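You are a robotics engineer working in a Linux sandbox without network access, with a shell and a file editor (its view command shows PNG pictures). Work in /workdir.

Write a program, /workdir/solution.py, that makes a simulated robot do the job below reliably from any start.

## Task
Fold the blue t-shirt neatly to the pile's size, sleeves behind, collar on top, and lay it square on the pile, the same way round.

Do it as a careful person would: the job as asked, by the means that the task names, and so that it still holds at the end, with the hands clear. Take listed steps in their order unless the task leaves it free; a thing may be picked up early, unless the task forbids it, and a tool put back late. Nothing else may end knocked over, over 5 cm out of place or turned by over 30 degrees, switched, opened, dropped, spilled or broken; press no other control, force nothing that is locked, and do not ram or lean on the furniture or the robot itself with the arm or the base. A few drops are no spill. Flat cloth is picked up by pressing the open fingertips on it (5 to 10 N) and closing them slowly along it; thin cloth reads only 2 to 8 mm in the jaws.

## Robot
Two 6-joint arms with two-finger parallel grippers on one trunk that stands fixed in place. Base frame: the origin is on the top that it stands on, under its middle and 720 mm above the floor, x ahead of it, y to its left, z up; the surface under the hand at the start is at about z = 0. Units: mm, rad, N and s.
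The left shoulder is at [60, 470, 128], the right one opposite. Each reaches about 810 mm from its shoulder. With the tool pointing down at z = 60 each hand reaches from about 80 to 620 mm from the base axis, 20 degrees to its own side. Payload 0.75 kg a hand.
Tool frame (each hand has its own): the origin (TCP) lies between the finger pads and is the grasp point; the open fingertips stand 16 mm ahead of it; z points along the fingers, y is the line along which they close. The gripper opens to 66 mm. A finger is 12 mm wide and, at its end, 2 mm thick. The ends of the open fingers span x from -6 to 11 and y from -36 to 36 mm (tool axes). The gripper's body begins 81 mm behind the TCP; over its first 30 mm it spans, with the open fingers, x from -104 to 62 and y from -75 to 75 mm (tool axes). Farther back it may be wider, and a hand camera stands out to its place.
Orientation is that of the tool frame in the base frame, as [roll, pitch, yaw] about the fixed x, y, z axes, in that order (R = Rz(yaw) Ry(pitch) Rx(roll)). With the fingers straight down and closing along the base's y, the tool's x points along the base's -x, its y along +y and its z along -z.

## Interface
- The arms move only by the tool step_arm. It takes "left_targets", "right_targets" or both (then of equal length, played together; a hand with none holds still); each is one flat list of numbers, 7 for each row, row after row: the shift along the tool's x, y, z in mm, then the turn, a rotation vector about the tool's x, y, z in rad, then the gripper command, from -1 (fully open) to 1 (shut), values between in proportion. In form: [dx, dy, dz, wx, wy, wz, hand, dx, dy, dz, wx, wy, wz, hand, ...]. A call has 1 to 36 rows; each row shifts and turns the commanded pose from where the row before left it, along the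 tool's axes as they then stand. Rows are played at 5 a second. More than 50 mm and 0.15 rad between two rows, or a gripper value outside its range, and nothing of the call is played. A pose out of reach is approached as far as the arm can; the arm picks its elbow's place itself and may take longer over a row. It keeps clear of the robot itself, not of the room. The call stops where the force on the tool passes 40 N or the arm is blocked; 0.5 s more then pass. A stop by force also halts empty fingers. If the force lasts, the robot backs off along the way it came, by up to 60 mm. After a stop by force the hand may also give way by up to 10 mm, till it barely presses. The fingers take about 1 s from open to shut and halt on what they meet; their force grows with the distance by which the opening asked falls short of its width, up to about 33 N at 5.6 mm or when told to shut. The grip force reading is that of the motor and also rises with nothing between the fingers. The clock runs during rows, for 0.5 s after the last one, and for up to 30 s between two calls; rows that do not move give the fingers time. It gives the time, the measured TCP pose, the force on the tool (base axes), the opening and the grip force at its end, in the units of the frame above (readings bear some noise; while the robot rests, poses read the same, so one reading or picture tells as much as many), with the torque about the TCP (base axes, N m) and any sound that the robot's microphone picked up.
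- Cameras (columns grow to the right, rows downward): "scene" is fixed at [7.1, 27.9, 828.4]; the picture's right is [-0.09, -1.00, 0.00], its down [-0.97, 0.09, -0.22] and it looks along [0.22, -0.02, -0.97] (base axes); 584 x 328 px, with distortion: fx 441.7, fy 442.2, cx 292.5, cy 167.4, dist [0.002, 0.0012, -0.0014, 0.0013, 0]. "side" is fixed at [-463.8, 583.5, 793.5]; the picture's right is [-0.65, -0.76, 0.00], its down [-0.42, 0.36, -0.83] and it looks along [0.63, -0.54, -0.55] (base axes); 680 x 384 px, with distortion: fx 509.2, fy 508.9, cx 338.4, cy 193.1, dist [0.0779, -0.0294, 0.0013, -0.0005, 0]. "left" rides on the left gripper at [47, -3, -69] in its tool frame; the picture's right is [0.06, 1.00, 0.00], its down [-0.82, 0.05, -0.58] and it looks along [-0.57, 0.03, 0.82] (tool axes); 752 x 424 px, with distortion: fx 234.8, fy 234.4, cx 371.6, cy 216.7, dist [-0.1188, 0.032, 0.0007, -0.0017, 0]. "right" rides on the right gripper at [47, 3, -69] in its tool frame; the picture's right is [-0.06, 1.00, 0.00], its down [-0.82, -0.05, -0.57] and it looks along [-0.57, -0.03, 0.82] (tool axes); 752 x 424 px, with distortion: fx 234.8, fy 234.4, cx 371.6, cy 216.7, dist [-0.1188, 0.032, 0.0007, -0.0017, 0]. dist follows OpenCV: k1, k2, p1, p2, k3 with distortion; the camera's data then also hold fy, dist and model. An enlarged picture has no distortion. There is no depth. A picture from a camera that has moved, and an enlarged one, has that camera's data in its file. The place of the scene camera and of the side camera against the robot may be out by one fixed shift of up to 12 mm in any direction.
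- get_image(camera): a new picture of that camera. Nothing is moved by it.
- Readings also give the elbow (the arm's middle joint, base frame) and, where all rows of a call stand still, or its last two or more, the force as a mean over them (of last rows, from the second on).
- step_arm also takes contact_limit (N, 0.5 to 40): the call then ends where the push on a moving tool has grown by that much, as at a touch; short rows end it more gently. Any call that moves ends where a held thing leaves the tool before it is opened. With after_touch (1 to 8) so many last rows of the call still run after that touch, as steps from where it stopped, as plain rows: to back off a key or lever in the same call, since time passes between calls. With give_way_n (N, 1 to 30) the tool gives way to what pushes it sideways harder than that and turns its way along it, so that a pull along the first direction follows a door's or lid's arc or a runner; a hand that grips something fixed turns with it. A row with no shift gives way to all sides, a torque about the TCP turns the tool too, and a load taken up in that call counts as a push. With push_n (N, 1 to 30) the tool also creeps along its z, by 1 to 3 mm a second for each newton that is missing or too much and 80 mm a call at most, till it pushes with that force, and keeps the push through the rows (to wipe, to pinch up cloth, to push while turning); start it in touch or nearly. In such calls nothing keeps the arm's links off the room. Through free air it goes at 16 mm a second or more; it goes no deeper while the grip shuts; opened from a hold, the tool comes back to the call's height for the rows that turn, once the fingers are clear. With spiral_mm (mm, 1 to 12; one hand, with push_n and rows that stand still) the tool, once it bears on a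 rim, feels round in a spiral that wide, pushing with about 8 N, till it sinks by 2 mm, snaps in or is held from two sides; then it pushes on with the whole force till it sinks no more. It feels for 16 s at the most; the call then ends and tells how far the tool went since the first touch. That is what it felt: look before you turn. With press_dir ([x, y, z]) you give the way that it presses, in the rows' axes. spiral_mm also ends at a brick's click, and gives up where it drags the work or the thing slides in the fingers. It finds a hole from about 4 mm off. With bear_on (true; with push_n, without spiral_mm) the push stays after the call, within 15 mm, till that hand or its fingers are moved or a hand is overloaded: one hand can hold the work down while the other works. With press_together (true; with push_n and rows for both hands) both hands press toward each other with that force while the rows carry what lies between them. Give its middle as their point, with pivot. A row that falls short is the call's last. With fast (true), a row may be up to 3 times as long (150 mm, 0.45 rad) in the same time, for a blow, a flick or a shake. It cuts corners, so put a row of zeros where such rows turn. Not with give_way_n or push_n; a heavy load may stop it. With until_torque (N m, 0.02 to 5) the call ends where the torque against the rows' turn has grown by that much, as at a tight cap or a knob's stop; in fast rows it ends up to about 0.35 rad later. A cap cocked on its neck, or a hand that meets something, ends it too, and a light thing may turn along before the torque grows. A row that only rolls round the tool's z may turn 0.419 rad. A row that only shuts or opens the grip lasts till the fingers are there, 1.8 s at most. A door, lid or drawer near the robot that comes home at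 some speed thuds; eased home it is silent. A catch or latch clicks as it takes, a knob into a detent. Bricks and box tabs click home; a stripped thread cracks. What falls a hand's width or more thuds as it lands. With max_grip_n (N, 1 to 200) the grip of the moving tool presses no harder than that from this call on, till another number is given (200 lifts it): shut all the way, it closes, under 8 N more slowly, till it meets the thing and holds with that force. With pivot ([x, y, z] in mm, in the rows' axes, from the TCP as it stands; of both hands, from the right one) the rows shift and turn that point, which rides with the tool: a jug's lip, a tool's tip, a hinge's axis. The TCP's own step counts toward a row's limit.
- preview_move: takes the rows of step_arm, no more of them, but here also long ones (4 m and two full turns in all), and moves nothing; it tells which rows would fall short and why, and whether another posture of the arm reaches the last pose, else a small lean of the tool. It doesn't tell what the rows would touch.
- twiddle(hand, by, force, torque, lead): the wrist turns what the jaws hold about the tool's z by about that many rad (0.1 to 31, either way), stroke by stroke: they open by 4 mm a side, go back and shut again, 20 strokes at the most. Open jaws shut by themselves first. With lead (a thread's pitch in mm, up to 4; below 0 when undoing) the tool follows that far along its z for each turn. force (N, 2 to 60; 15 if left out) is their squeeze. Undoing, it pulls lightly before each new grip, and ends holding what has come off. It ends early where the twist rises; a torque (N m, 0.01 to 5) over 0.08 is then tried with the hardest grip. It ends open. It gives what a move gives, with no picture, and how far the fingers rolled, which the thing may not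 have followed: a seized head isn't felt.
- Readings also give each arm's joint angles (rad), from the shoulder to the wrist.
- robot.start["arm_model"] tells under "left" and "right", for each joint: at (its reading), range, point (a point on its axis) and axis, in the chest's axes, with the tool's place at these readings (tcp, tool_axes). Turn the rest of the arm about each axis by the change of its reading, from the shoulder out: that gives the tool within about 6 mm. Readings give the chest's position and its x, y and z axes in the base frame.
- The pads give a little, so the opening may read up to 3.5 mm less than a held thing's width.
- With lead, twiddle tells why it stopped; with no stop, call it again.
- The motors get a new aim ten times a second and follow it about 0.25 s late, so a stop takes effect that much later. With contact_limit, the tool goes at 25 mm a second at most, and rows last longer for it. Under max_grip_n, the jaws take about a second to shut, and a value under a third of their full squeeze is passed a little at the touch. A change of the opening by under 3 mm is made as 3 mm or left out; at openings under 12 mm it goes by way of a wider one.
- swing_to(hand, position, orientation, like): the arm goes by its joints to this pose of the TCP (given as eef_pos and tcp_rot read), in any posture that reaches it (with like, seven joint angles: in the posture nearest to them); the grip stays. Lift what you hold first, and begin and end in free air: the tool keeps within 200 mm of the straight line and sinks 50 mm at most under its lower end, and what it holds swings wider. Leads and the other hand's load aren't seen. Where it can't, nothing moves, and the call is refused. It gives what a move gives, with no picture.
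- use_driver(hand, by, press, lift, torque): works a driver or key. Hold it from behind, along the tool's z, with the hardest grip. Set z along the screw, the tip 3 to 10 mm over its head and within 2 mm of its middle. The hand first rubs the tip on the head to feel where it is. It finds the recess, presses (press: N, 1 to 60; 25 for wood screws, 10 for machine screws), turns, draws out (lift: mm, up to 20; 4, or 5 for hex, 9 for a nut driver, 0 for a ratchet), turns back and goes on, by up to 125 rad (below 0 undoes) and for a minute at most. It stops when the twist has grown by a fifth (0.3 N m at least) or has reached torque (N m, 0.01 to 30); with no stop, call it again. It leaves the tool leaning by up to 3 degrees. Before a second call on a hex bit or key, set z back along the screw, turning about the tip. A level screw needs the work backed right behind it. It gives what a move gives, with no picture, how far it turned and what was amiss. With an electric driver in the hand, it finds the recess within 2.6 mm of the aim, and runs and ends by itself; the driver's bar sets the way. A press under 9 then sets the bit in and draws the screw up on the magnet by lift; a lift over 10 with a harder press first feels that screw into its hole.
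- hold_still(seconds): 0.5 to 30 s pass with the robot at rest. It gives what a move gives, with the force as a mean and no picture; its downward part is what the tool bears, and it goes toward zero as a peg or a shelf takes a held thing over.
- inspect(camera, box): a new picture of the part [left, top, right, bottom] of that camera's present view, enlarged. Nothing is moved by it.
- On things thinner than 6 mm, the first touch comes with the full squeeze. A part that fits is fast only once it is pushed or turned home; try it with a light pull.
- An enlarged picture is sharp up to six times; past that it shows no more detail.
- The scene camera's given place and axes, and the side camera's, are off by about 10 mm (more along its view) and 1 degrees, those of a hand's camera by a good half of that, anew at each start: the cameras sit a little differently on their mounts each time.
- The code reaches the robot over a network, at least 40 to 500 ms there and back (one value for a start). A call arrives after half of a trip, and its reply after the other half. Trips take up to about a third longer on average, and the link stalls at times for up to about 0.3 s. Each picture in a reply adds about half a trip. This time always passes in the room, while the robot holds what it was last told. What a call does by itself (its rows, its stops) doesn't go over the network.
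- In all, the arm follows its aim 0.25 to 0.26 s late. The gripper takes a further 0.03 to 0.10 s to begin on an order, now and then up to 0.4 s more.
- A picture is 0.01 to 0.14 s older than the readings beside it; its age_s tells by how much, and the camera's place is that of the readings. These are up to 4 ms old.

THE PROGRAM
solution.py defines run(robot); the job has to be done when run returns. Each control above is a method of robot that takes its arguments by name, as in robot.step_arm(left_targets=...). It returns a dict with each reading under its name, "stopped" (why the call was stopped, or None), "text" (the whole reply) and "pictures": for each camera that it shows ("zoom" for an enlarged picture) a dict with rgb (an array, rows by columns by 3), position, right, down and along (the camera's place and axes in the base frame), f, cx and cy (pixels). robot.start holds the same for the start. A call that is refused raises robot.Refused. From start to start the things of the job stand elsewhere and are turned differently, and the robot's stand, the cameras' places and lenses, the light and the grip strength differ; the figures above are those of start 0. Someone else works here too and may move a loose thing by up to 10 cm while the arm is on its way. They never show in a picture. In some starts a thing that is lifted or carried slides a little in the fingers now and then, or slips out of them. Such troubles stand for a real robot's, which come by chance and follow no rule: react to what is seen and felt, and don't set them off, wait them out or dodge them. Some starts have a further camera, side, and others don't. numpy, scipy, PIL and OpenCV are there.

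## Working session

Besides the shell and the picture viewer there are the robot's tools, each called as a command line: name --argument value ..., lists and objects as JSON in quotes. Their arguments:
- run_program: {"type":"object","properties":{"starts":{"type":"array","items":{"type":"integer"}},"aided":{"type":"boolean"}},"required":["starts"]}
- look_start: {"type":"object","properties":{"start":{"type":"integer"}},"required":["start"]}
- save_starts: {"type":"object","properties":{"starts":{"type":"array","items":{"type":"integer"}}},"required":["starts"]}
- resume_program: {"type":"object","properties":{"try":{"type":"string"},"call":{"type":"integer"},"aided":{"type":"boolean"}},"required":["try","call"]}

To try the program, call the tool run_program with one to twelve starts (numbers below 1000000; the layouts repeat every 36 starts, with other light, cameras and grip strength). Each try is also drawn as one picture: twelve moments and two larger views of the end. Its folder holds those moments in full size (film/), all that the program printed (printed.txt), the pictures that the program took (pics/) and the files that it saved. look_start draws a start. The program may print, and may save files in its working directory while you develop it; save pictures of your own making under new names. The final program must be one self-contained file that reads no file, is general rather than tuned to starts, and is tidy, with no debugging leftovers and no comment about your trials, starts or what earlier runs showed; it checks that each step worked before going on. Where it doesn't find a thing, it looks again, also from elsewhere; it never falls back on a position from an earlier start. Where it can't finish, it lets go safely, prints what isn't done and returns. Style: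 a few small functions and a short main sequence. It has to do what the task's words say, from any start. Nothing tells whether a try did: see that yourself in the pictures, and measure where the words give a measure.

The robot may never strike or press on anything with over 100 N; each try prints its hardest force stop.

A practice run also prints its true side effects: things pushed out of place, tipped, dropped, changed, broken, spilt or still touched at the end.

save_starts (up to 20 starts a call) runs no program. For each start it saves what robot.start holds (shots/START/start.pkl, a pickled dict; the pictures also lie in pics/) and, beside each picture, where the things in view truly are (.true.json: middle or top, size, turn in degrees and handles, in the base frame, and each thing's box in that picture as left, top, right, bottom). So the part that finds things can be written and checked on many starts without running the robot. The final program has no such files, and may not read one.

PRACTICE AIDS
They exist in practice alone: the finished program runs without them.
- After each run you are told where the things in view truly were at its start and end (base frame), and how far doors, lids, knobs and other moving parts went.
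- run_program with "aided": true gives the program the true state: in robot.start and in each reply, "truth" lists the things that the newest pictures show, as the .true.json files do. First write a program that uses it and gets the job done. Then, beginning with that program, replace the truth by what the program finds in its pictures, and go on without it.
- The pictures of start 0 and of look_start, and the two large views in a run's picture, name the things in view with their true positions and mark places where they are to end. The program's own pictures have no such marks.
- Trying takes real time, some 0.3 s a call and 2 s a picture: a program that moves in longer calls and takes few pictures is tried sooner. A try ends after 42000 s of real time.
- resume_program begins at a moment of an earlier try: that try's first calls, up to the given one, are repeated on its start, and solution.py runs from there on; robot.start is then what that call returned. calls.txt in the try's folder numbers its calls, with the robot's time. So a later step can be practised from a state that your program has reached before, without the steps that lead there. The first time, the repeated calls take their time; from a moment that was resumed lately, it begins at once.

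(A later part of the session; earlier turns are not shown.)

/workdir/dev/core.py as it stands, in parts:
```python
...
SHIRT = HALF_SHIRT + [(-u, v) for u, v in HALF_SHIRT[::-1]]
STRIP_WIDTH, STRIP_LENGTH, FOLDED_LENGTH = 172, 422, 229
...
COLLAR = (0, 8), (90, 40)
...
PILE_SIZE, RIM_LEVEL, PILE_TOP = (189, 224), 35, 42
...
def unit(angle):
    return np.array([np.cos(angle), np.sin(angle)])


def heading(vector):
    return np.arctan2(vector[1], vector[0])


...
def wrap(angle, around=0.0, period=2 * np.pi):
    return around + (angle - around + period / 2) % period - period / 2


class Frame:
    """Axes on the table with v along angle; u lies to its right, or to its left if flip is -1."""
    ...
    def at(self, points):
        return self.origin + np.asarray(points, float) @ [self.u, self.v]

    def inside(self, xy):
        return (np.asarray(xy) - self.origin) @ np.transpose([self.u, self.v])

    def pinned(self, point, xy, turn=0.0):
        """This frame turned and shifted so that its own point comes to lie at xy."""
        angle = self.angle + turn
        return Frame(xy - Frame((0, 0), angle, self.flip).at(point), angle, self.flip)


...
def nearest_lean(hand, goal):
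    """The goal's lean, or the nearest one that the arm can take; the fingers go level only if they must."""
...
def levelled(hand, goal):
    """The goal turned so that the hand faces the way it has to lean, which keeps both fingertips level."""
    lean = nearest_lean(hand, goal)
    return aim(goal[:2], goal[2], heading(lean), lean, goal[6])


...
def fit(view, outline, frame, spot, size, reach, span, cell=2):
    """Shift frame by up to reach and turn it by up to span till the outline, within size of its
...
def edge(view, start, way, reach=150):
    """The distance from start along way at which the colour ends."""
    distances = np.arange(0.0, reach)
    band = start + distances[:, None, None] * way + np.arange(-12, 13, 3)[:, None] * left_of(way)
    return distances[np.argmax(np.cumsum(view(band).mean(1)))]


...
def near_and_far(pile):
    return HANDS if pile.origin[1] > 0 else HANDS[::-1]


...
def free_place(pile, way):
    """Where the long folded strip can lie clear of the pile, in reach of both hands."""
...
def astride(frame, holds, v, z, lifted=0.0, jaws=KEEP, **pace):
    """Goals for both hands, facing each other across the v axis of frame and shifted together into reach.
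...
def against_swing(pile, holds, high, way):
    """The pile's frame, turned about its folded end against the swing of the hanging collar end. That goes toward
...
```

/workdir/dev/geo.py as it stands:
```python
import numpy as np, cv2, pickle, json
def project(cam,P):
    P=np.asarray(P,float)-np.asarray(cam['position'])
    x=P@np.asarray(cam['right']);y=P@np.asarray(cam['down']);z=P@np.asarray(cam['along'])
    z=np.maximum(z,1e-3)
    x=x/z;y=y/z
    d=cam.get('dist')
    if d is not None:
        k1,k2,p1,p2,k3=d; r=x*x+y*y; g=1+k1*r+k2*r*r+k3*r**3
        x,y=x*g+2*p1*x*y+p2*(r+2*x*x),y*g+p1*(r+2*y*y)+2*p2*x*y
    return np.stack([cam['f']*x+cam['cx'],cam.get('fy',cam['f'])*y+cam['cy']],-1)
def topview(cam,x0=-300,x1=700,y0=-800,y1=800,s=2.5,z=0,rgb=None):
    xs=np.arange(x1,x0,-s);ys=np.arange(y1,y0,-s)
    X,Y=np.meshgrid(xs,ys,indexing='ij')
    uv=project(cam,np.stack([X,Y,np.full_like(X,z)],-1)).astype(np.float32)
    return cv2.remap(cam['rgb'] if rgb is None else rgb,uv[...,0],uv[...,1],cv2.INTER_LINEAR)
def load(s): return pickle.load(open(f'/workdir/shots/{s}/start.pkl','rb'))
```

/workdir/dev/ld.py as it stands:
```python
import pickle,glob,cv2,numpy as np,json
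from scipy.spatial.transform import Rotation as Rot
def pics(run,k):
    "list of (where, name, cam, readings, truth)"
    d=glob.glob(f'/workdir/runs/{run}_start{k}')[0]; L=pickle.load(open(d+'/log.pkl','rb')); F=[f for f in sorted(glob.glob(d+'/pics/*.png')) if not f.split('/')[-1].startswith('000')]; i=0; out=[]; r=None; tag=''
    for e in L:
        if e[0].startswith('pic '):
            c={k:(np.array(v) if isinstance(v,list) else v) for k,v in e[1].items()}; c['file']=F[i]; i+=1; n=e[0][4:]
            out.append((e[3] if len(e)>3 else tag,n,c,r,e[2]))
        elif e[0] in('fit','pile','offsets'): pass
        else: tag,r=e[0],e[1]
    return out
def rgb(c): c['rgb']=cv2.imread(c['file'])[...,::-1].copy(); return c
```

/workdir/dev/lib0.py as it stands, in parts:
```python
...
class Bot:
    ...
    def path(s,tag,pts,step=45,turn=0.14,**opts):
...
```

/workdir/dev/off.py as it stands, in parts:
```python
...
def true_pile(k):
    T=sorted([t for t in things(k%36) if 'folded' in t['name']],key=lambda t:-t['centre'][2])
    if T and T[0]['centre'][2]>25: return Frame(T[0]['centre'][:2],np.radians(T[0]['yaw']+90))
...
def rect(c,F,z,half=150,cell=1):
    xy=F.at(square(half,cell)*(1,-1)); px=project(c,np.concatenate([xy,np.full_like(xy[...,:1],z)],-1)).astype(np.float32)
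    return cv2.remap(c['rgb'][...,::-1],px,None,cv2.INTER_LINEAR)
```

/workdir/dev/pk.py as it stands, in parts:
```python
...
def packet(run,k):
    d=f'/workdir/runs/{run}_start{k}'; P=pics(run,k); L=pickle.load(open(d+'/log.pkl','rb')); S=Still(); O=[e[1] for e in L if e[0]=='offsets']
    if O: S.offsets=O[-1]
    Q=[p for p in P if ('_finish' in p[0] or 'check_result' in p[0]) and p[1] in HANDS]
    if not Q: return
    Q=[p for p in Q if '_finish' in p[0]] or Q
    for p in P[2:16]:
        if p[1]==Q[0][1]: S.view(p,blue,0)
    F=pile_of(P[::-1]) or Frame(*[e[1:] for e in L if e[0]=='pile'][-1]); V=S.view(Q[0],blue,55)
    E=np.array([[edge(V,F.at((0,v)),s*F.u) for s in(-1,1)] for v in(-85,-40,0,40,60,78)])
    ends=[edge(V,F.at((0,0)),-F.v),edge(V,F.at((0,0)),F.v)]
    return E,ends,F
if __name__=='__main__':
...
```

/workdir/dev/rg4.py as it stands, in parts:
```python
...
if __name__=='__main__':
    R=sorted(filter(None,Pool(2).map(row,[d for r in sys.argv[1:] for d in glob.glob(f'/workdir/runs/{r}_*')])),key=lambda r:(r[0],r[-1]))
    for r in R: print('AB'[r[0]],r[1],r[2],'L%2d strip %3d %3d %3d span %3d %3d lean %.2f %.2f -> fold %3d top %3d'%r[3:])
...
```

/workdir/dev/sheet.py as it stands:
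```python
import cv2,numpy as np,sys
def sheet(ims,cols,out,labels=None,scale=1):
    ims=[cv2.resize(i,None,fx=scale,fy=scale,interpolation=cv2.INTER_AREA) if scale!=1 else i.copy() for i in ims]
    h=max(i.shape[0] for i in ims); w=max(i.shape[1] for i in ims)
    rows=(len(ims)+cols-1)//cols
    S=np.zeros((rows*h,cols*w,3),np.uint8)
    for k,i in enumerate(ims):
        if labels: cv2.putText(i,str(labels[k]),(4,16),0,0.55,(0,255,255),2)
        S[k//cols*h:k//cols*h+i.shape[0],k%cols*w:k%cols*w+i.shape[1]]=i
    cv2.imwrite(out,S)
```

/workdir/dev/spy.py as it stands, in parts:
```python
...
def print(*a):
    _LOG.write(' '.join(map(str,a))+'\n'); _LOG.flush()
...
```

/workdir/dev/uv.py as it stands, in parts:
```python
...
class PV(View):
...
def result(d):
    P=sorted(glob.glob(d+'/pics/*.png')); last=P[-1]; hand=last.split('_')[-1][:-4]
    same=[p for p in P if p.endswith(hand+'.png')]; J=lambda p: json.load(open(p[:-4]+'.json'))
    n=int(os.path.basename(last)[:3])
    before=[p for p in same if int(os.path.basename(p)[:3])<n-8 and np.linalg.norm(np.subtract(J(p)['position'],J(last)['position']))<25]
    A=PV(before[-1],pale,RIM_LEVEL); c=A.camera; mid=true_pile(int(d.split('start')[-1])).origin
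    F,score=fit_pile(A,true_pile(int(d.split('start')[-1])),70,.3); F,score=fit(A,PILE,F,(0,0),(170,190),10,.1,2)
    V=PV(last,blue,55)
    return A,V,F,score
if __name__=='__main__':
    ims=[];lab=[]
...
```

```bash
cd /workdir/dev; sed -i 's/    return E,ends,F$/    packet.V=V\n    return E,ends,F/' pk.py; cat > cs.py <<'EOF'
# cs.py RUNS : collar centring in the strip and in the packet (from pictures), by layout
from uv import *
import pk
from multiprocessing import Pool
def strip_collar(d):
    # second look at the collar end: right-hand picture, lowest camera, between the reversal and the left looks
    P=sorted(glob.glob(d+'/pics/*_right.png')); J=lambda p: json.load(open(p[:-4]+'.json'))
    c=[l.split() for l in open(d+'/calls.txt')]
    best=None
    for p in P:
        n=int(os.path.basename(p)[:3]); j=J(p)
        if n<90 or not 130<j['position'][2]<175 or j['along'][2]>-0.7: continue
        best=p
    V=PV(best,blue,8); cam=V.camera
    a=unit(heading(-cam['down'][:2])); a=-a
    # the hand faces along +-strip; try both
    tcp=cam['position'][:2]+47*a
    res=[]
    for ang in (heading(a),heading(a)+np.pi):
        F,s=fit(V,SHIRT,Frame((0,0),ang).pinned((0,35),tcp-17*a),COLLAR[0],(75,30),60,0.25); res.append((s,F))
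    s,F=max(res,key=lambda r:r[0])
    E=np.array([[edge(V,F.at((0,v)),q*F.u) for q in(-1,1)] for v in(45,60)]).mean(0)
    return E[::-1],s   # as seen with the collar up: left, right
def one(d):
    run,k=d.split('/')[-1].split('_start')
    try:
        if os.path.exists(d+'/log.pkl'):
            E,ends,F=pk.packet(run,k); V=pk.packet.V
        else:
            A,V,F,_=result(d); E=np.array([[edge(V,F.at((0,v)),s*F.u) for s in(-1,1)] for v in(-85,-40,0,40,60,78)])
        C,sc=fit(V,SHIRT,Frame(F.at((0,116)),F.angle+np.pi),COLLAR[0],(75,30),50,0.15); cu=F.inside(C.origin)[0]
        S,ss=strip_collar(d)
        top=E[4:].mean(0)
        return int(F.v[0]<0),int(k)%36,run,int(k),*S,ss,top[0]+cu,top[1]-cu,sc,cu,*E[0],np.degrees(wrap(C.angle-F.angle-np.pi))
    except Exception as e: print(d,repr(e))
if __name__=='__main__':
    R=sorted(filter(None,Pool(2).map(one,[d for r in sys.argv[1:] for d in glob.glob(f'/workdir/runs/{r}_*')])))
    pickle.dump(R,open('/tmp/cs.pkl','wb'))
    for r in R: print('AB'[r[0]],'L%2d %s %d strip %3d %3d (%.2f) packet %3d %3d (%.2f) collar at %3d fold %3d %3d turn %3d'%r[1:],'| off strip %3d packet %3d'%((r[4]-r[5])/2,(r[7]-r[8])/2))
EOF
time python3 cs.py 041 042 045 046 047 052 053
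```

```text
A L 1 042 361 strip  92  87 (0.78) packet  90  89 (0.88) collar at  -6 fold  90  79 turn  -2 | off strip   2 packet   0
A L 3 052 435 strip  90  85 (0.92) packet  95  88 (0.88) collar at   5 fold  92  89 turn   2 | off strip   2 packet   3
A L 6 041 330 strip  91  89 (0.91) packet  84 105 (0.87) collar at -16 fold  76  93 turn   8 | off strip   1 packet -10
A L 6 046 402 strip  91  92 (0.86) packet  96  92 (0.91) collar at  -2 fold  76  92 turn   0 | off strip   0 packet   2
A L 6 047 294 strip  79  81 (0.89) packet  96  90 (0.89) collar at  11 fold  72  95 turn   0 | off strip   0 packet   3
A L 7 041 331 strip  75  89 (0.93) packet  78 102 (0.88) collar at -12 fold  79  85 turn   0 | off strip  -7 packet -12
A L 7 046 403 strip  97  97 (0.85) packet  98  87 (0.93) collar at   8 fold  76  90 turn   0 | off strip   0 packet   5
A L 8 046 404 strip  88  85 (0.83) packet 104  90 (0.87) collar at   7 fold  90  85 turn  -2 | off strip   1 packet   7
A L12 042 372 strip  94  87 (0.83) packet 105  84 (0.90) collar at  12 fold  84  96 turn  -2 | off strip   3 packet  10
A L12 046 408 strip  78  91 (0.84) packet  95  93 (0.91) collar at   4 fold  89  85 turn   0 | off strip  -6 packet   0
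A L12 052 444 strip  78  89 (0.90) packet  90  91 (0.90) collar at  11 fold  82  93 turn  -2 | off strip  -5 packet   0
A L12 053 480 strip  97  88 (0.90) packet 113  82 (0.93) collar at  12 fold  91  91 turn  -2 | off strip   4 packet  15
A L13 046 409 strip  76  87 (0.86) packet  83 105 (0.82) collar at  -3 fold  82  84 turn  -5 | off strip  -5 packet -11
A L13 053 481 strip  67  85 (0.87) packet  65 110 (0.79) collar at -19 fold  85  76 turn  -5 | off strip  -9 packet -22
A L14 046 410 strip  76  91 (0.92) packet  87  97 (0.91) collar at   1 fold  81  85 turn  -2 | off strip  -7 packet  -4
A L14 053 482 strip  88  86 (0.84) packet 101  90 (0.85) collar at   2 fold  90  86 turn   0 | off strip   1 packet   5
A L15 046 411 strip  66  93 (0.90) packet  97  90 (0.76) collar at   7 fold  88  82 turn   0 | off strip -13 packet   3
A L15 053 483 strip  86  82 (0.87) packet 106  80 (0.75) collar at   7 fold  83  87 turn   2 | off strip   2 packet  13
A L16 047 412 strip  90  84 (0.90) packet 105  44 (0.71) collar at   6 fold  88  84 turn  -2 | off strip   2 packet  30
A L16 052 448 strip  92  81 (0.84) packet 108  83 (0.89) collar at  12 fold  87  86 turn   0 | off strip   5 packet  12
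A L16 053 484 strip  69  99 (0.89) packet  88  99 (0.85) collar at   8 fold  72  93 turn  -2 | off strip -14 packet  -5
A L17 042 377 strip  93  96 (0.57) packet  88  88 (0.91) collar at   8 fold  79  93 turn   0 | off strip  -1 packet   0
A L17 047 413 strip  85  85 (0.81) packet  96  93 (0.84) collar at  22 fold  75  98 turn  -8 | off strip   0 packet   1
A L17 053 485 strip  87  97 (0.81) packet 101  95 (0.89) collar at  10 fold  88  93 turn  -2 | off strip  -5 packet   2
A L19 053 487 strip  84  93 (0.86) packet 105  84 (0.92) collar at   4 fold  84  91 turn  -2 | off strip  -4 packet  10
A L21 052 417 strip  74  94 (0.88) packet 100  89 (0.73) collar at  10 fold  74  82 turn   0 | off strip -10 packet   5
A L21 053 489 strip  87  86 (0.91) packet 100  82 (0.91) collar at  13 fold  91  86 turn   0 | off strip   0 packet   9
A L22 041 346 strip  79  89 (0.90) packet  99  92 (0.83) collar at   6 fold  85  93 turn   0 | off strip  -4 packet   3
A L22 053 490 strip  98  91 (0.86) packet 101  89 (0.90) collar at  10 fold  93  93 turn  -2 | off strip   3 packet   6
A L23 053 491 strip  76  89 (0.87) packet  88  94 (0.88) collar at -13 fold  91  83 turn   2 | off strip  -6 packet  -3
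B L 4 045 364 strip  96  80 (0.84) packet 106  85 (0.91) collar at  14 fold  87  93 turn   0 | off strip   8 packet  10
B L 4 046 400 strip  89  91 (0.90) packet 102  74 (0.92) collar at  20 fold  95  91 turn  -5 | off strip  -1 packet  13
B L 5 041 329 strip 120  70 (0.54) packet 117  77 (0.78) collar at   4 fold 106  89 turn  -5 | off strip  25 packet  19
B L 5 042 365 strip  98  67 (0.72) packet  62 140 (0.86) collar at -44 fold  84  80 turn   8 | off strip  15 packet -38
B L 5 045 365 strip  93  91 (0.91) packet  96 108 (0.91) collar at -21 fold 103  87 turn   5 | off strip   1 packet  -6
B L 5 046 401 strip  78 100 (0.92) packet  67 148 (0.80) collar at -48 fold  96  93 turn   8 | off strip -11 packet -40
B L 5 047 365 strip  86  99 (0.91) packet  96 108 (0.89) collar at   0 fold  87  89 turn  -2 | off strip  -6 packet  -5
B L 5 047 401 strip  78 108 (0.86) packet  90 115 (0.90) collar at -11 fold  99  84 turn   0 | off strip -14 packet -12
B L 5 052 437 strip  87  96 (0.91) packet  77 126 (0.83) collar at -38 fold  97  84 turn   8 | off strip  -4 packet -24
B L 5 052 473 strip  85  94 (0.89) packet  80 116 (0.91) collar at -31 fold  95  78 turn   5 | off strip  -4 packet -18
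B L 9 042 369 strip 116  61 (0.88) packet 106  76 (0.75) collar at  24 fold  86 101 turn  -2 | off strip  27 packet  14
B L 9 045 369 strip  88  77 (0.87) packet  90  97 (0.93) collar at   1 fold  85  83 turn   2 | off strip   5 packet  -3
B L 9 046 405 strip  89  81 (0.85) packet 107  78 (0.90) collar at  22 fold  87  86 turn  -2 | off strip   3 packet  14
B L10 042 370 strip  84  82 (0.93) packet  82 108 (0.84) collar at  -7 fold  76  91 turn   0 | off strip   1 packet -13
B L10 045 370 strip  85  92 (0.90) packet  82  94 (0.82) collar at   0 fold  78  90 turn  -5 | off strip  -3 packet  -5
B L10 046 406 strip  82  94 (0.90) packet  91 103 (0.92) collar at   0 fold  77  90 turn   0 | off strip  -6 packet  -6
B L10 047 406 strip  96  89 (0.90) packet 115  94 (0.80) collar at  22 fold  85  92 turn  -2 | off strip   3 packet  10
B L11 041 335 strip  70  83 (0.86) packet  99 101 (0.86) collar at  12 fold  90  98 turn  -2 | off strip  -6 packet   0
B L11 045 335 strip  67  78 (0.86) packet  87 101 (0.83) collar at  -4 fold  77  93 turn   2 | off strip  -5 packet  -7
B L11 046 407 strip  76  88 (0.93) packet 121  72 (0.62) collar at  27 fold  86  94 turn   0 | off strip  -6 packet  24
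B L11 047 407 strip  81  91 (0.91) packet 106  94 (0.69) collar at  17 fold  89  92 turn   2 | off strip  -5 packet   6
B L18 041 342 strip  79  90 (0.92) packet  84 118 (0.87) collar at -14 fold  75  97 turn   8 | off strip  -5 packet -17
B L18 042 378 strip  90  73 (0.81) packet  90  93 (0.80) collar at -13 fold  77  98 turn   8 | off strip   8 packet  -1
B L18 045 378 strip  76  91 (0.81) packet  76 119 (0.64) collar at -33 fold  77 101 turn   8 | off strip  -7 packet -21
B L18 047 306 strip  82  87 (0.80) packet  80 119 (0.83) collar at -22 fold  83  92 turn   8 | off strip  -2 packet -19
B L18 047 378 strip  83  89 (0.76) packet  84 111 (0.73) collar at -14 fold  80  88 turn   5 | off strip  -3 packet -13
B L18 047 414 strip  90  83 (0.95) packet  86  97 (0.85) collar at -12 fold  75 102 turn   8 | off strip   3 packet  -5
B L18 052 450 strip  83 110 (0.91) packet  80 123 (0.82) collar at -28 fold  88  95 turn   8 | off strip -13 packet -21
B L18 053 486 strip  85  91 (0.94) packet  90 110 (0.83) collar at  -8 fold  93  88 turn   5 | off strip  -3 packet -10
B L20 041 344 strip  92  80 (0.89) packet 106  87 (0.91) collar at   3 fold  94  80 turn  -2 | off strip   6 packet   9
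B L20 042 380 strip  89  90 (0.90) packet 108  83 (0.91) collar at   9 fold  83  87 turn  -2 | off strip   0 packet  12
B L20 045 380 strip  85 103 (0.92) packet  92  95 (0.91) collar at   6 fold  86  89 turn   0 | off strip  -9 packet  -1
B L20 047 416 strip 109  76 (0.95) packet  93  74 (0.91) collar at  10 fold  80  88 turn   2 | off strip  16 packet   9
B L20 053 488 strip  87  89 (0.90) packet  98 114 (0.92) collar at  -2 fold  82  93 turn   2 | off strip  -1 packet  -7
B L26 042 386 strip  88  81 (0.86) packet  99  89 (0.89) collar at   8 fold  90  89 turn  -2 | off strip   3 packet   4
B L26 045 386 strip  86  83 (0.85) packet  98  85 (0.90) collar at  12 fold  85  86 turn  -2 | off strip   1 packet   6
B L27 041 351 strip  86  74 (0.84) packet 102  88 (0.87) collar at  15 fold  93  87 turn  -5 | off strip   6 packet   6
B L27 042 387 strip  82  98 (0.59) packet  83 110 (0.92) collar at  -2 fold  88  86 turn   5 | off strip  -8 packet -13
B L27 045 387 strip  85  87 (0.61) packet  82 100 (0.92) collar at -10 fold  81  92 turn   2 | off strip  -1 packet  -8
B L27 052 423 strip  93  90 (0.68) packet 100  89 (0.90) collar at   5 fold  90  84 turn   0 | off strip   1 packet   5
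B L28 041 352 strip  94  87 (0.92) packet  93  97 (0.79) collar at  -7 fold  71  96 turn   0 | off strip   3 packet  -2
B L28 052 424 strip  82  80 (0.88) packet  80  99 (0.88) collar at -16 fold  75  91 turn   5 | off strip   1 packet  -9
B L29 041 353 strip 101  72 (0.85) packet 101  90 (0.88) collar at  12 fold  96  71 turn  -2 | off strip  14 packet   5
B L29 045 317 strip  90  81 (0.88) packet 104  92 (0.92) collar at   8 fold 109  70 turn  -5 | off strip   4 packet   5
B L29 052 425 strip  97  85 (0.94) packet  91 109 (0.92) collar at  -5 fold  99  79 turn  -2 | off strip   6 packet  -9
B L30 041 354 strip  79  85 (0.83) packet  79 121 (0.61) collar at  -6 fold  62 101 turn  -5 | off strip  -3 packet -20
B L30 042 390 strip  96  79 (0.89) packet  70 118 (0.74) collar at -12 fold  67  94 turn   0 | off strip   8 packet -23
B L30 045 390 strip  92  89 (0.92) packet  90 108 (0.77) collar at  -3 fold  74  96 turn  -2 | off strip   1 packet  -9
B L30 052 426 strip  99  90 (0.84) packet  68 131 (0.67) collar at -17 fold  65 102 turn  -2 | off strip   4 packet -31
B L32 041 356 strip  91  72 (0.89) packet 107  84 (0.89) collar at  18 fold  79  81 turn  -2 | off strip   9 packet  11
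B L32 047 356 strip  85  80 (0.88) packet 105  84 (0.90) collar at  22 fold  90  88 turn  -5 | off strip   2 packet  10
B L33 042 393 strip  87  94 (0.86) packet 111  86 (0.89) collar at   6 fold  88  79 turn  -2 | off strip  -3 packet  12
B L33 045 393 strip  89  83 (0.85) packet 111  76 (0.89) collar at  10 fold  90  83 turn   0 | off strip   2 packet  17
B L33 052 429 strip  84  94 (0.88) packet  95  89 (0.88) collar at   0 fold  90  87 turn  -2 | off strip  -4 packet   3
real	0m31.174s
user	0m50.272s
sys	0m1.467s
```

```bash
cd /workdir/dev; cat lw.py; cat > ls.py <<'EOF'
# per layout: geometry of the lay and the mean collar offsets
from off import *
R=pickle.load(open('/tmp/cs.pkl','rb'))
for L in range(36):
    pile=true_pile(L)
    if not pile: continue
    way=1 if pile.origin[1]>0 else -1
    strip=free_place(pile,way); fold=Frame(strip.at((0,231)),heading(-strip.v))
    near,far=near_and_far(pile); half=42.5-1.25*way
    for lean in (0.31,0.37,0.43,0.49,0.55):
        holds={far:(-half,.89),near:(half,lean)}; goals=astride(fold,holds,0,32,jaws=62)
        if abs(wrap(levelled(near,goals[near])[3]-goals[near][3]))<.1: break
    high=PILE_TOP+FOLDED_LENGTH+14
    p2=against_swing(pile,holds,high,way)
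    s=''
    for v,z,l in((118,243,1),(108,204,1),(-20,81,.6),(-94,26,0)):
        g=astride(p2,holds,v,PILE_TOP+z,l)
        s+=' | f %.2f %5.2f n %.2f %5.2f'%(nearest_lean(far,g[far])@p2.u,nearest_lean(far,g[far])@p2.v,-nearest_lean(near,g[near])@p2.u,nearest_lean(near,g[near])@p2.v)
    r=[x for x in R if x[1]==L and x[2]>='045' and x[3] not in(378,) ]
    o=np.mean([(x[7]-x[8])/2-(x[4]-x[5])/2 for x in r]) if r else np.nan; c=np.mean([x[10] for x in r]) if r else np.nan
    print('AB'[way>0],'L%2d'%L,np.int32(pile.origin),'%4d'%np.degrees(pile.angle),'lean %.2f turn %6.3f'%(lean,p2.angle-pile.angle),s,'|| n%d roll %5.1f at %5.1f'%(len(r),o,c))
EOF
python3 ls.py | sort
```

```text
from off import *
for a in sys.argv[1:]:
    run,k=a.split(':'); d=f'/workdir/runs/{run}_start{k}'; L=pickle.load(open(d+'/log.pkl','rb')); O=[e[1] for e in L if e[0]=='offsets'][-1]
    F=Frame(*[e[1:] for e in L if e[0]=='pile'][-1]); hs=near_and_far(F); print(a,'L',int(k)%36)
    E=[e for e in L if e[0].startswith('lay_on_pile') and 'let_go' not in e[0]]; i=max(i for i,e in enumerate(E) if 'take_strip' in e[0])
    for j,e in enumerate(E[i:]):
        T=[displaced(h,(np.array(e[1][h+'_eef_pos']),Rotation.from_euler('xyz',e[1][h+'_tcp_rot'])),O[h]) for h in hs]; tips=[p+R.apply((0,0,12)) for p,R in T]
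        G=F if j else Frame((tips[0]+tips[1])[:2]/2,heading(tips[0]-tips[1])+np.pi/2); s=''
        for t,(p,R),sg in zip(tips,T,(1,-1)):
            M=np.array([(*G.u,0),(*G.v,0),(0,0,1)])@R.as_matrix(); z,y=M[:,2],M[:,1]
            s+=' | u %4.0f v %4.0f z %3.0f lean %.2f  close: yaw %4.0f roll %4.0f'%(*G.inside(t[:2]),t[2],np.arctan2(-sg*z[0],-z[2]),np.degrees(np.arctan(y[0]/y[1])),np.degrees(np.arctan(y[2]/y[1])))
        print('  ',j,s)
A L 0 [ 280 -223]   12 lean 0.37 turn  0.030  | f 1.09  0.00 n 0.57  0.00 | f 1.09  0.00 n 0.57  0.00 | f 0.96  0.01 n 0.49 -0.00 | f 0.88  0.00 n 0.37  0.00 || n0 roll   nan at   nan
A L 1 [ 222 -250]   25 lean 0.31 turn  0.030  | f 1.09  0.00 n 0.51  0.00 | f 1.09  0.00 n 0.51  0.00 | f 1.01 -0.00 n 0.43  0.00 | f 0.89  0.00 n 0.31  0.00 || n0 roll   nan at   nan
A L 2 [ 219 -260]   10 lean 0.31 turn  0.030  | f 1.09 -0.00 n 0.51 -0.00 | f 1.09 -0.00 n 0.51 -0.00 | f 1.00 -0.01 n 0.43 -0.00 | f 0.89  0.00 n 0.31 -0.00 || n0 roll   nan at   nan
A L 3 [ 188 -274]  -10 lean 0.31 turn  0.039  | f 1.24  0.40 n 0.51  0.00 | f 1.26  0.12 n 0.51  0.00 | f 1.01 -0.00 n 0.43 -0.00 | f 0.89  0.00 n 0.31 -0.00 || n1 roll   1.5 at   5.5
A L 6 [ 192 -247]    9 lean 0.31 turn  0.030  | f 1.09  0.00 n 0.51 -0.00 | f 1.09  0.00 n 0.51 -0.00 | f 0.97 -0.01 n 0.43 -0.00 | f 0.89 -0.00 n 0.31  0.00 || n2 roll   3.4 at   5.0
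A L 7 [ 250 -294]   23 lean 0.31 turn  0.033  | f 1.10 -0.00 n 0.51  0.00 | f 1.09 -0.00 n 0.51  0.00 | f 1.01 -0.00 n 0.43  0.00 | f 1.00 -0.10 n 0.31  0.00 || n1 roll   5.3 at   8.0
A L 8 [ 224 -260]   29 lean 0.31 turn  0.030  | f 1.09  0.00 n 0.51  0.00 | f 1.09  0.00 n 0.51  0.00 | f 1.01 -0.00 n 0.43 -0.00 | f 0.91 -0.07 n 0.31  0.00 || n1 roll   5.7 at   8.0
A L12 [ 144 -208]  -22 lean 0.31 turn  0.039  | f 1.21  0.10 n 0.51  0.00 | f 1.11  0.02 n 0.51  0.00 | f 0.96 -0.02 n 0.43  0.00 | f 0.81 -0.03 n 0.39  0.00 || n3 roll   7.9 at   9.4
A L13 [ 201 -182]   33 lean 0.31 turn  0.030  | f 1.09  0.00 n 0.51 -0.00 | f 1.08 -0.01 n 0.51 -0.00 | f 0.96  0.02 n 0.43 -0.00 | f 0.75 -0.10 n 0.41 -0.00 || n2 roll  -9.3 at -11.4
A L14 [ 169 -223]   19 lean 0.31 turn  0.030  | f 1.09  0.00 n 0.51 -0.00 | f 1.09  0.00 n 0.51 -0.00 | f 0.95  0.02 n 0.43 -0.00 | f 0.79 -0.12 n 0.39 -0.00 || n2 roll   3.6 at   1.9
A L15 [ 186 -252]   -1 lean 0.31 turn  0.034  | f 1.11  0.01 n 0.51  0.00 | f 1.09  0.00 n 0.51  0.00 | f 0.97  0.00 n 0.43  0.00 | f 0.87  0.00 n 0.32  0.00 || n2 roll  14.3 at   7.9
A L16 [ 221 -233]  -19 lean 0.31 turn  0.030  | f 1.16  0.57 n 0.51  0.00 | f 1.26  0.30 n 0.51  0.00 | f 1.01  0.00 n 0.43 -0.00 | f 0.87 -0.01 n 0.33 -0.00 || n3 roll  14.6 at   8.7
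A L17 [ 220 -252]   34 lean 0.31 turn  0.030  | f 1.09 -0.00 n 0.51 -0.00 | f 1.09 -0.00 n 0.51 -0.00 | f 1.01 -0.00 n 0.43 -0.00 | f 0.90 -0.14 n 0.31 -0.00 || n2 roll   4.6 at  16.6
A L19 [ 188 -237]  -27 lean 0.31 turn  0.030  | f 1.01  0.83 n 0.51  0.00 | f 1.20  0.49 n 0.51  0.00 | f 1.01 -0.00 n 0.43 -0.00 | f 0.89  0.00 n 0.31 -0.00 || n1 roll  15.0 at   4.3
A L21 [ 244 -243]  -25 lean 0.31 turn  0.030  | f 1.01  1.07 n 0.51 -0.00 | f 1.02  0.85 n 0.51 -0.00 | f 1.01  0.00 n 0.43 -0.00 | f 0.89 -0.00 n 0.31 -0.00 || n2 roll  11.9 at  12.0
A L22 [ 179 -224]   13 lean 0.31 turn  0.030  | f 1.09  0.00 n 0.51 -0.00 | f 1.09  0.00 n 0.51 -0.00 | f 0.94 -0.00 n 0.43 -0.00 | f 0.87 -0.03 n 0.32 -0.00 || n1 roll   3.1 at  10.4
A L23 [  72 -210]  -16 lean 0.31 turn  0.030  | f 1.09 -0.00 n 0.51 -0.00 | f 1.09 -0.00 n 0.51 -0.00 | f 0.91 -0.02 n 0.43 -0.00 | f 0.57 -0.21 n 0.60 -0.00 || n1 roll   3.3 at -14.0
A L24 [ 144 -235]   -2 lean 0.31 turn  0.030  | f 1.09 -0.00 n 0.51 -0.00 | f 1.09 -0.00 n 0.51 -0.00 | f 0.94 -0.02 n 0.43 -0.00 | f 0.84 -0.00 n 0.36 -0.00 || n0 roll   nan at   nan
A L25 [ 175 -244]   34 lean 0.31 turn  0.030  | f 1.09 -0.00 n 0.51 -0.00 | f 1.09 -0.00 n 0.51 -0.00 | f 1.01 -0.00 n 0.43 -0.00 | f 0.75 -0.29 n 0.44 -0.00 || n0 roll   nan at   nan
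A L34 [ 197 -167]   14 lean 0.43 turn  0.030  | f 1.09  0.00 n 0.63 -0.00 | f 1.09  0.00 n 0.63 -0.00 | f 0.87  0.01 n 0.55  0.00 | f 0.80  0.02 n 0.43 -0.00 || n0 roll   nan at   nan
A L35 [ 228 -244]   29 lean 0.31 turn  0.030  | f 1.09  0.00 n 0.51  0.00 | f 1.09  0.00 n 0.51  0.00 | f 1.01 -0.00 n 0.43 -0.00 | f 0.88 -0.01 n 0.31  0.00 || n0 roll   nan at   nan
B L 4 [163 210]  181 lean 0.31 turn -0.030  | f 1.09 -0.00 n 0.51  0.00 | f 1.09 -0.00 n 0.51  0.00 | f 0.93 -0.00 n 0.43 -0.00 | f 0.89 -0.00 n 0.31 -0.00 || n2 roll   8.7 at  17.2
B L 5 [140 219]  152 lean 0.49 turn -0.030  | f 1.03  0.35 n 0.69 -0.00 | f 0.93  0.29 n 0.69 -0.00 | f 0.98 -0.02 n 0.61  0.00 | f 0.82 -0.00 n 0.49 -0.00 || n6 roll -11.4 at -25.2
B L 9 [170 185]  179 lean 0.43 turn -0.030  | f 1.09 -0.00 n 0.63 -0.00 | f 1.09 -0.00 n 0.63 -0.00 | f 0.90  0.00 n 0.55  0.00 | f 0.85  0.01 n 0.43 -0.00 || n2 roll   0.6 at  11.7
B L10 [231 267]  175 lean 0.31 turn -0.030  | f 1.09 -0.00 n 0.51  0.00 | f 1.09 -0.00 n 0.51  0.00 | f 1.01  0.00 n 0.43  0.00 | f 0.89  0.00 n 0.31 -0.00 || n3 roll   1.5 at   7.6
B L11 [127 233]  207 lean 0.31 turn -0.030  | f 1.09  0.00 n 0.51  0.00 | f 1.09  0.00 n 0.51  0.00 | f 1.01  0.00 n 0.43 -0.00 | f 0.96 -0.09 n 0.31 -0.00 || n3 roll  13.2 at  13.7
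B L18 [213 203]  208 lean 0.55 turn -0.030  | f 1.09  0.00 n 0.75  0.00 | f 1.09  0.00 n 0.75  0.00 | f 1.01  0.00 n 0.67  0.00 | f 0.98 -0.19 n 0.55 -0.00 || n4 roll -10.4 at -18.0
B L20 [230 285]  193 lean 0.31 turn -0.030  | f 1.09 -0.00 n 0.51 -0.00 | f 1.09 -0.00 n 0.51 -0.00 | f 1.06 -0.03 n 0.43  0.00 | f 1.04 -0.46 n 0.31 -0.00 || n3 roll  -2.3 at   4.9
B L26 [235 181]  173 lean 0.49 turn -0.030  | f 1.09  0.00 n 0.69  0.00 | f 1.09  0.00 n 0.69  0.00 | f 0.91 -0.01 n 0.61 -0.00 | f 0.86 -0.00 n 0.49 -0.00 || n1 roll   4.9 at  12.2
B L27 [260 229]  193 lean 0.31 turn -0.030  | f 1.09 -0.00 n 0.51 -0.00 | f 1.09 -0.00 n 0.51 -0.00 | f 1.01 -0.00 n 0.43  0.00 | f 1.01 -0.11 n 0.31 -0.00 || n2 roll  -1.5 at  -2.1
B L28 [273 261]  155 lean 0.31 turn  0.025  | f 1.25  0.07 n 0.51 -0.00 | f 1.14  0.02 n 0.51 -0.00 | f 1.01  0.00 n 0.43 -0.00 | f 0.89 -0.00 n 0.31 -0.00 || n1 roll -10.6 at -16.3
B L29 [243 286]  204 lean 0.31 turn -0.030  | f 1.09 -0.00 n 0.51 -0.00 | f 1.09 -0.00 n 0.51 -0.00 | f 1.16 -0.26 n 0.43 -0.00 | f 0.91 -0.69 n 0.35  0.00 || n2 roll  -7.0 at   1.5
B L30 [220 252]  153 lean 0.31 turn  0.021  | f 1.24  0.07 n 0.51 -0.00 | f 1.14  0.02 n 0.51 -0.00 | f 1.00 -0.00 n 0.43 -0.00 | f 0.89  0.01 n 0.31 -0.00 || n2 roll -23.3 at -10.4
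B L31 [154 226]  184 lean 0.31 turn -0.030  | f 1.09 -0.00 n 0.51  0.00 | f 1.09 -0.00 n 0.51  0.00 | f 0.96  0.00 n 0.43 -0.00 | f 0.89 -0.00 n 0.31 -0.00 || n0 roll   nan at   nan
B L32 [153 180]  171 lean 0.55 turn -0.030  | f 1.09 -0.00 n 0.75 -0.00 | f 1.09 -0.00 n 0.75 -0.00 | f 0.88 -0.00 n 0.67 -0.00 | f 0.79  0.02 n 0.55  0.00 || n1 roll   7.9 at  22.7
```

```bash
cd /workdir/dev; cat > tv.py <<'EOF'
# tv.py RUN:START ... : top views of the packets with the pile's outline as the program saw it (green) and the true one (red)
from uv import *
import pk
ims=[];lab=[]
for a in sys.argv[1:]:
    run,k=a.split(':'); d=f'/workdir/runs/{run}_start{k}'
    if os.path.exists(d+'/log.pkl'):
        E,ends,T=pk.packet(run,k); V=pk.packet.V; L=pickle.load(open(d+'/log.pkl','rb')); F=Frame(*[e[1:] for e in L if e[0]=='pile'][-1])
    else:
        A,V,F,_=result(d); T=None
    im=rect(V.camera,F,55,160,.8); cv2.rectangle(im,(200-118,200-143),(200+118,200+143),(0,160,0),1)
    if T: cv2.polylines(im,[np.int32(F.inside(T.at([(-94.5,-114.5),(94.5,-114.5),(94.5,114.5),(-94.5,114.5)]))*(1.25,-1.25)+200)],True,(0,0,255),1)
    ims.append(im); lab.append(f'{a} L{int(k)%36}')
sheet(ims,4,'/workdir/view/a.png',lab,1)
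EOF
python3 tv.py 041:354 045:390 052:426 041:352 052:424 045:365 047:365 047:401 052:437 052:473 047:306 052:450
```

```text
(no output)
```

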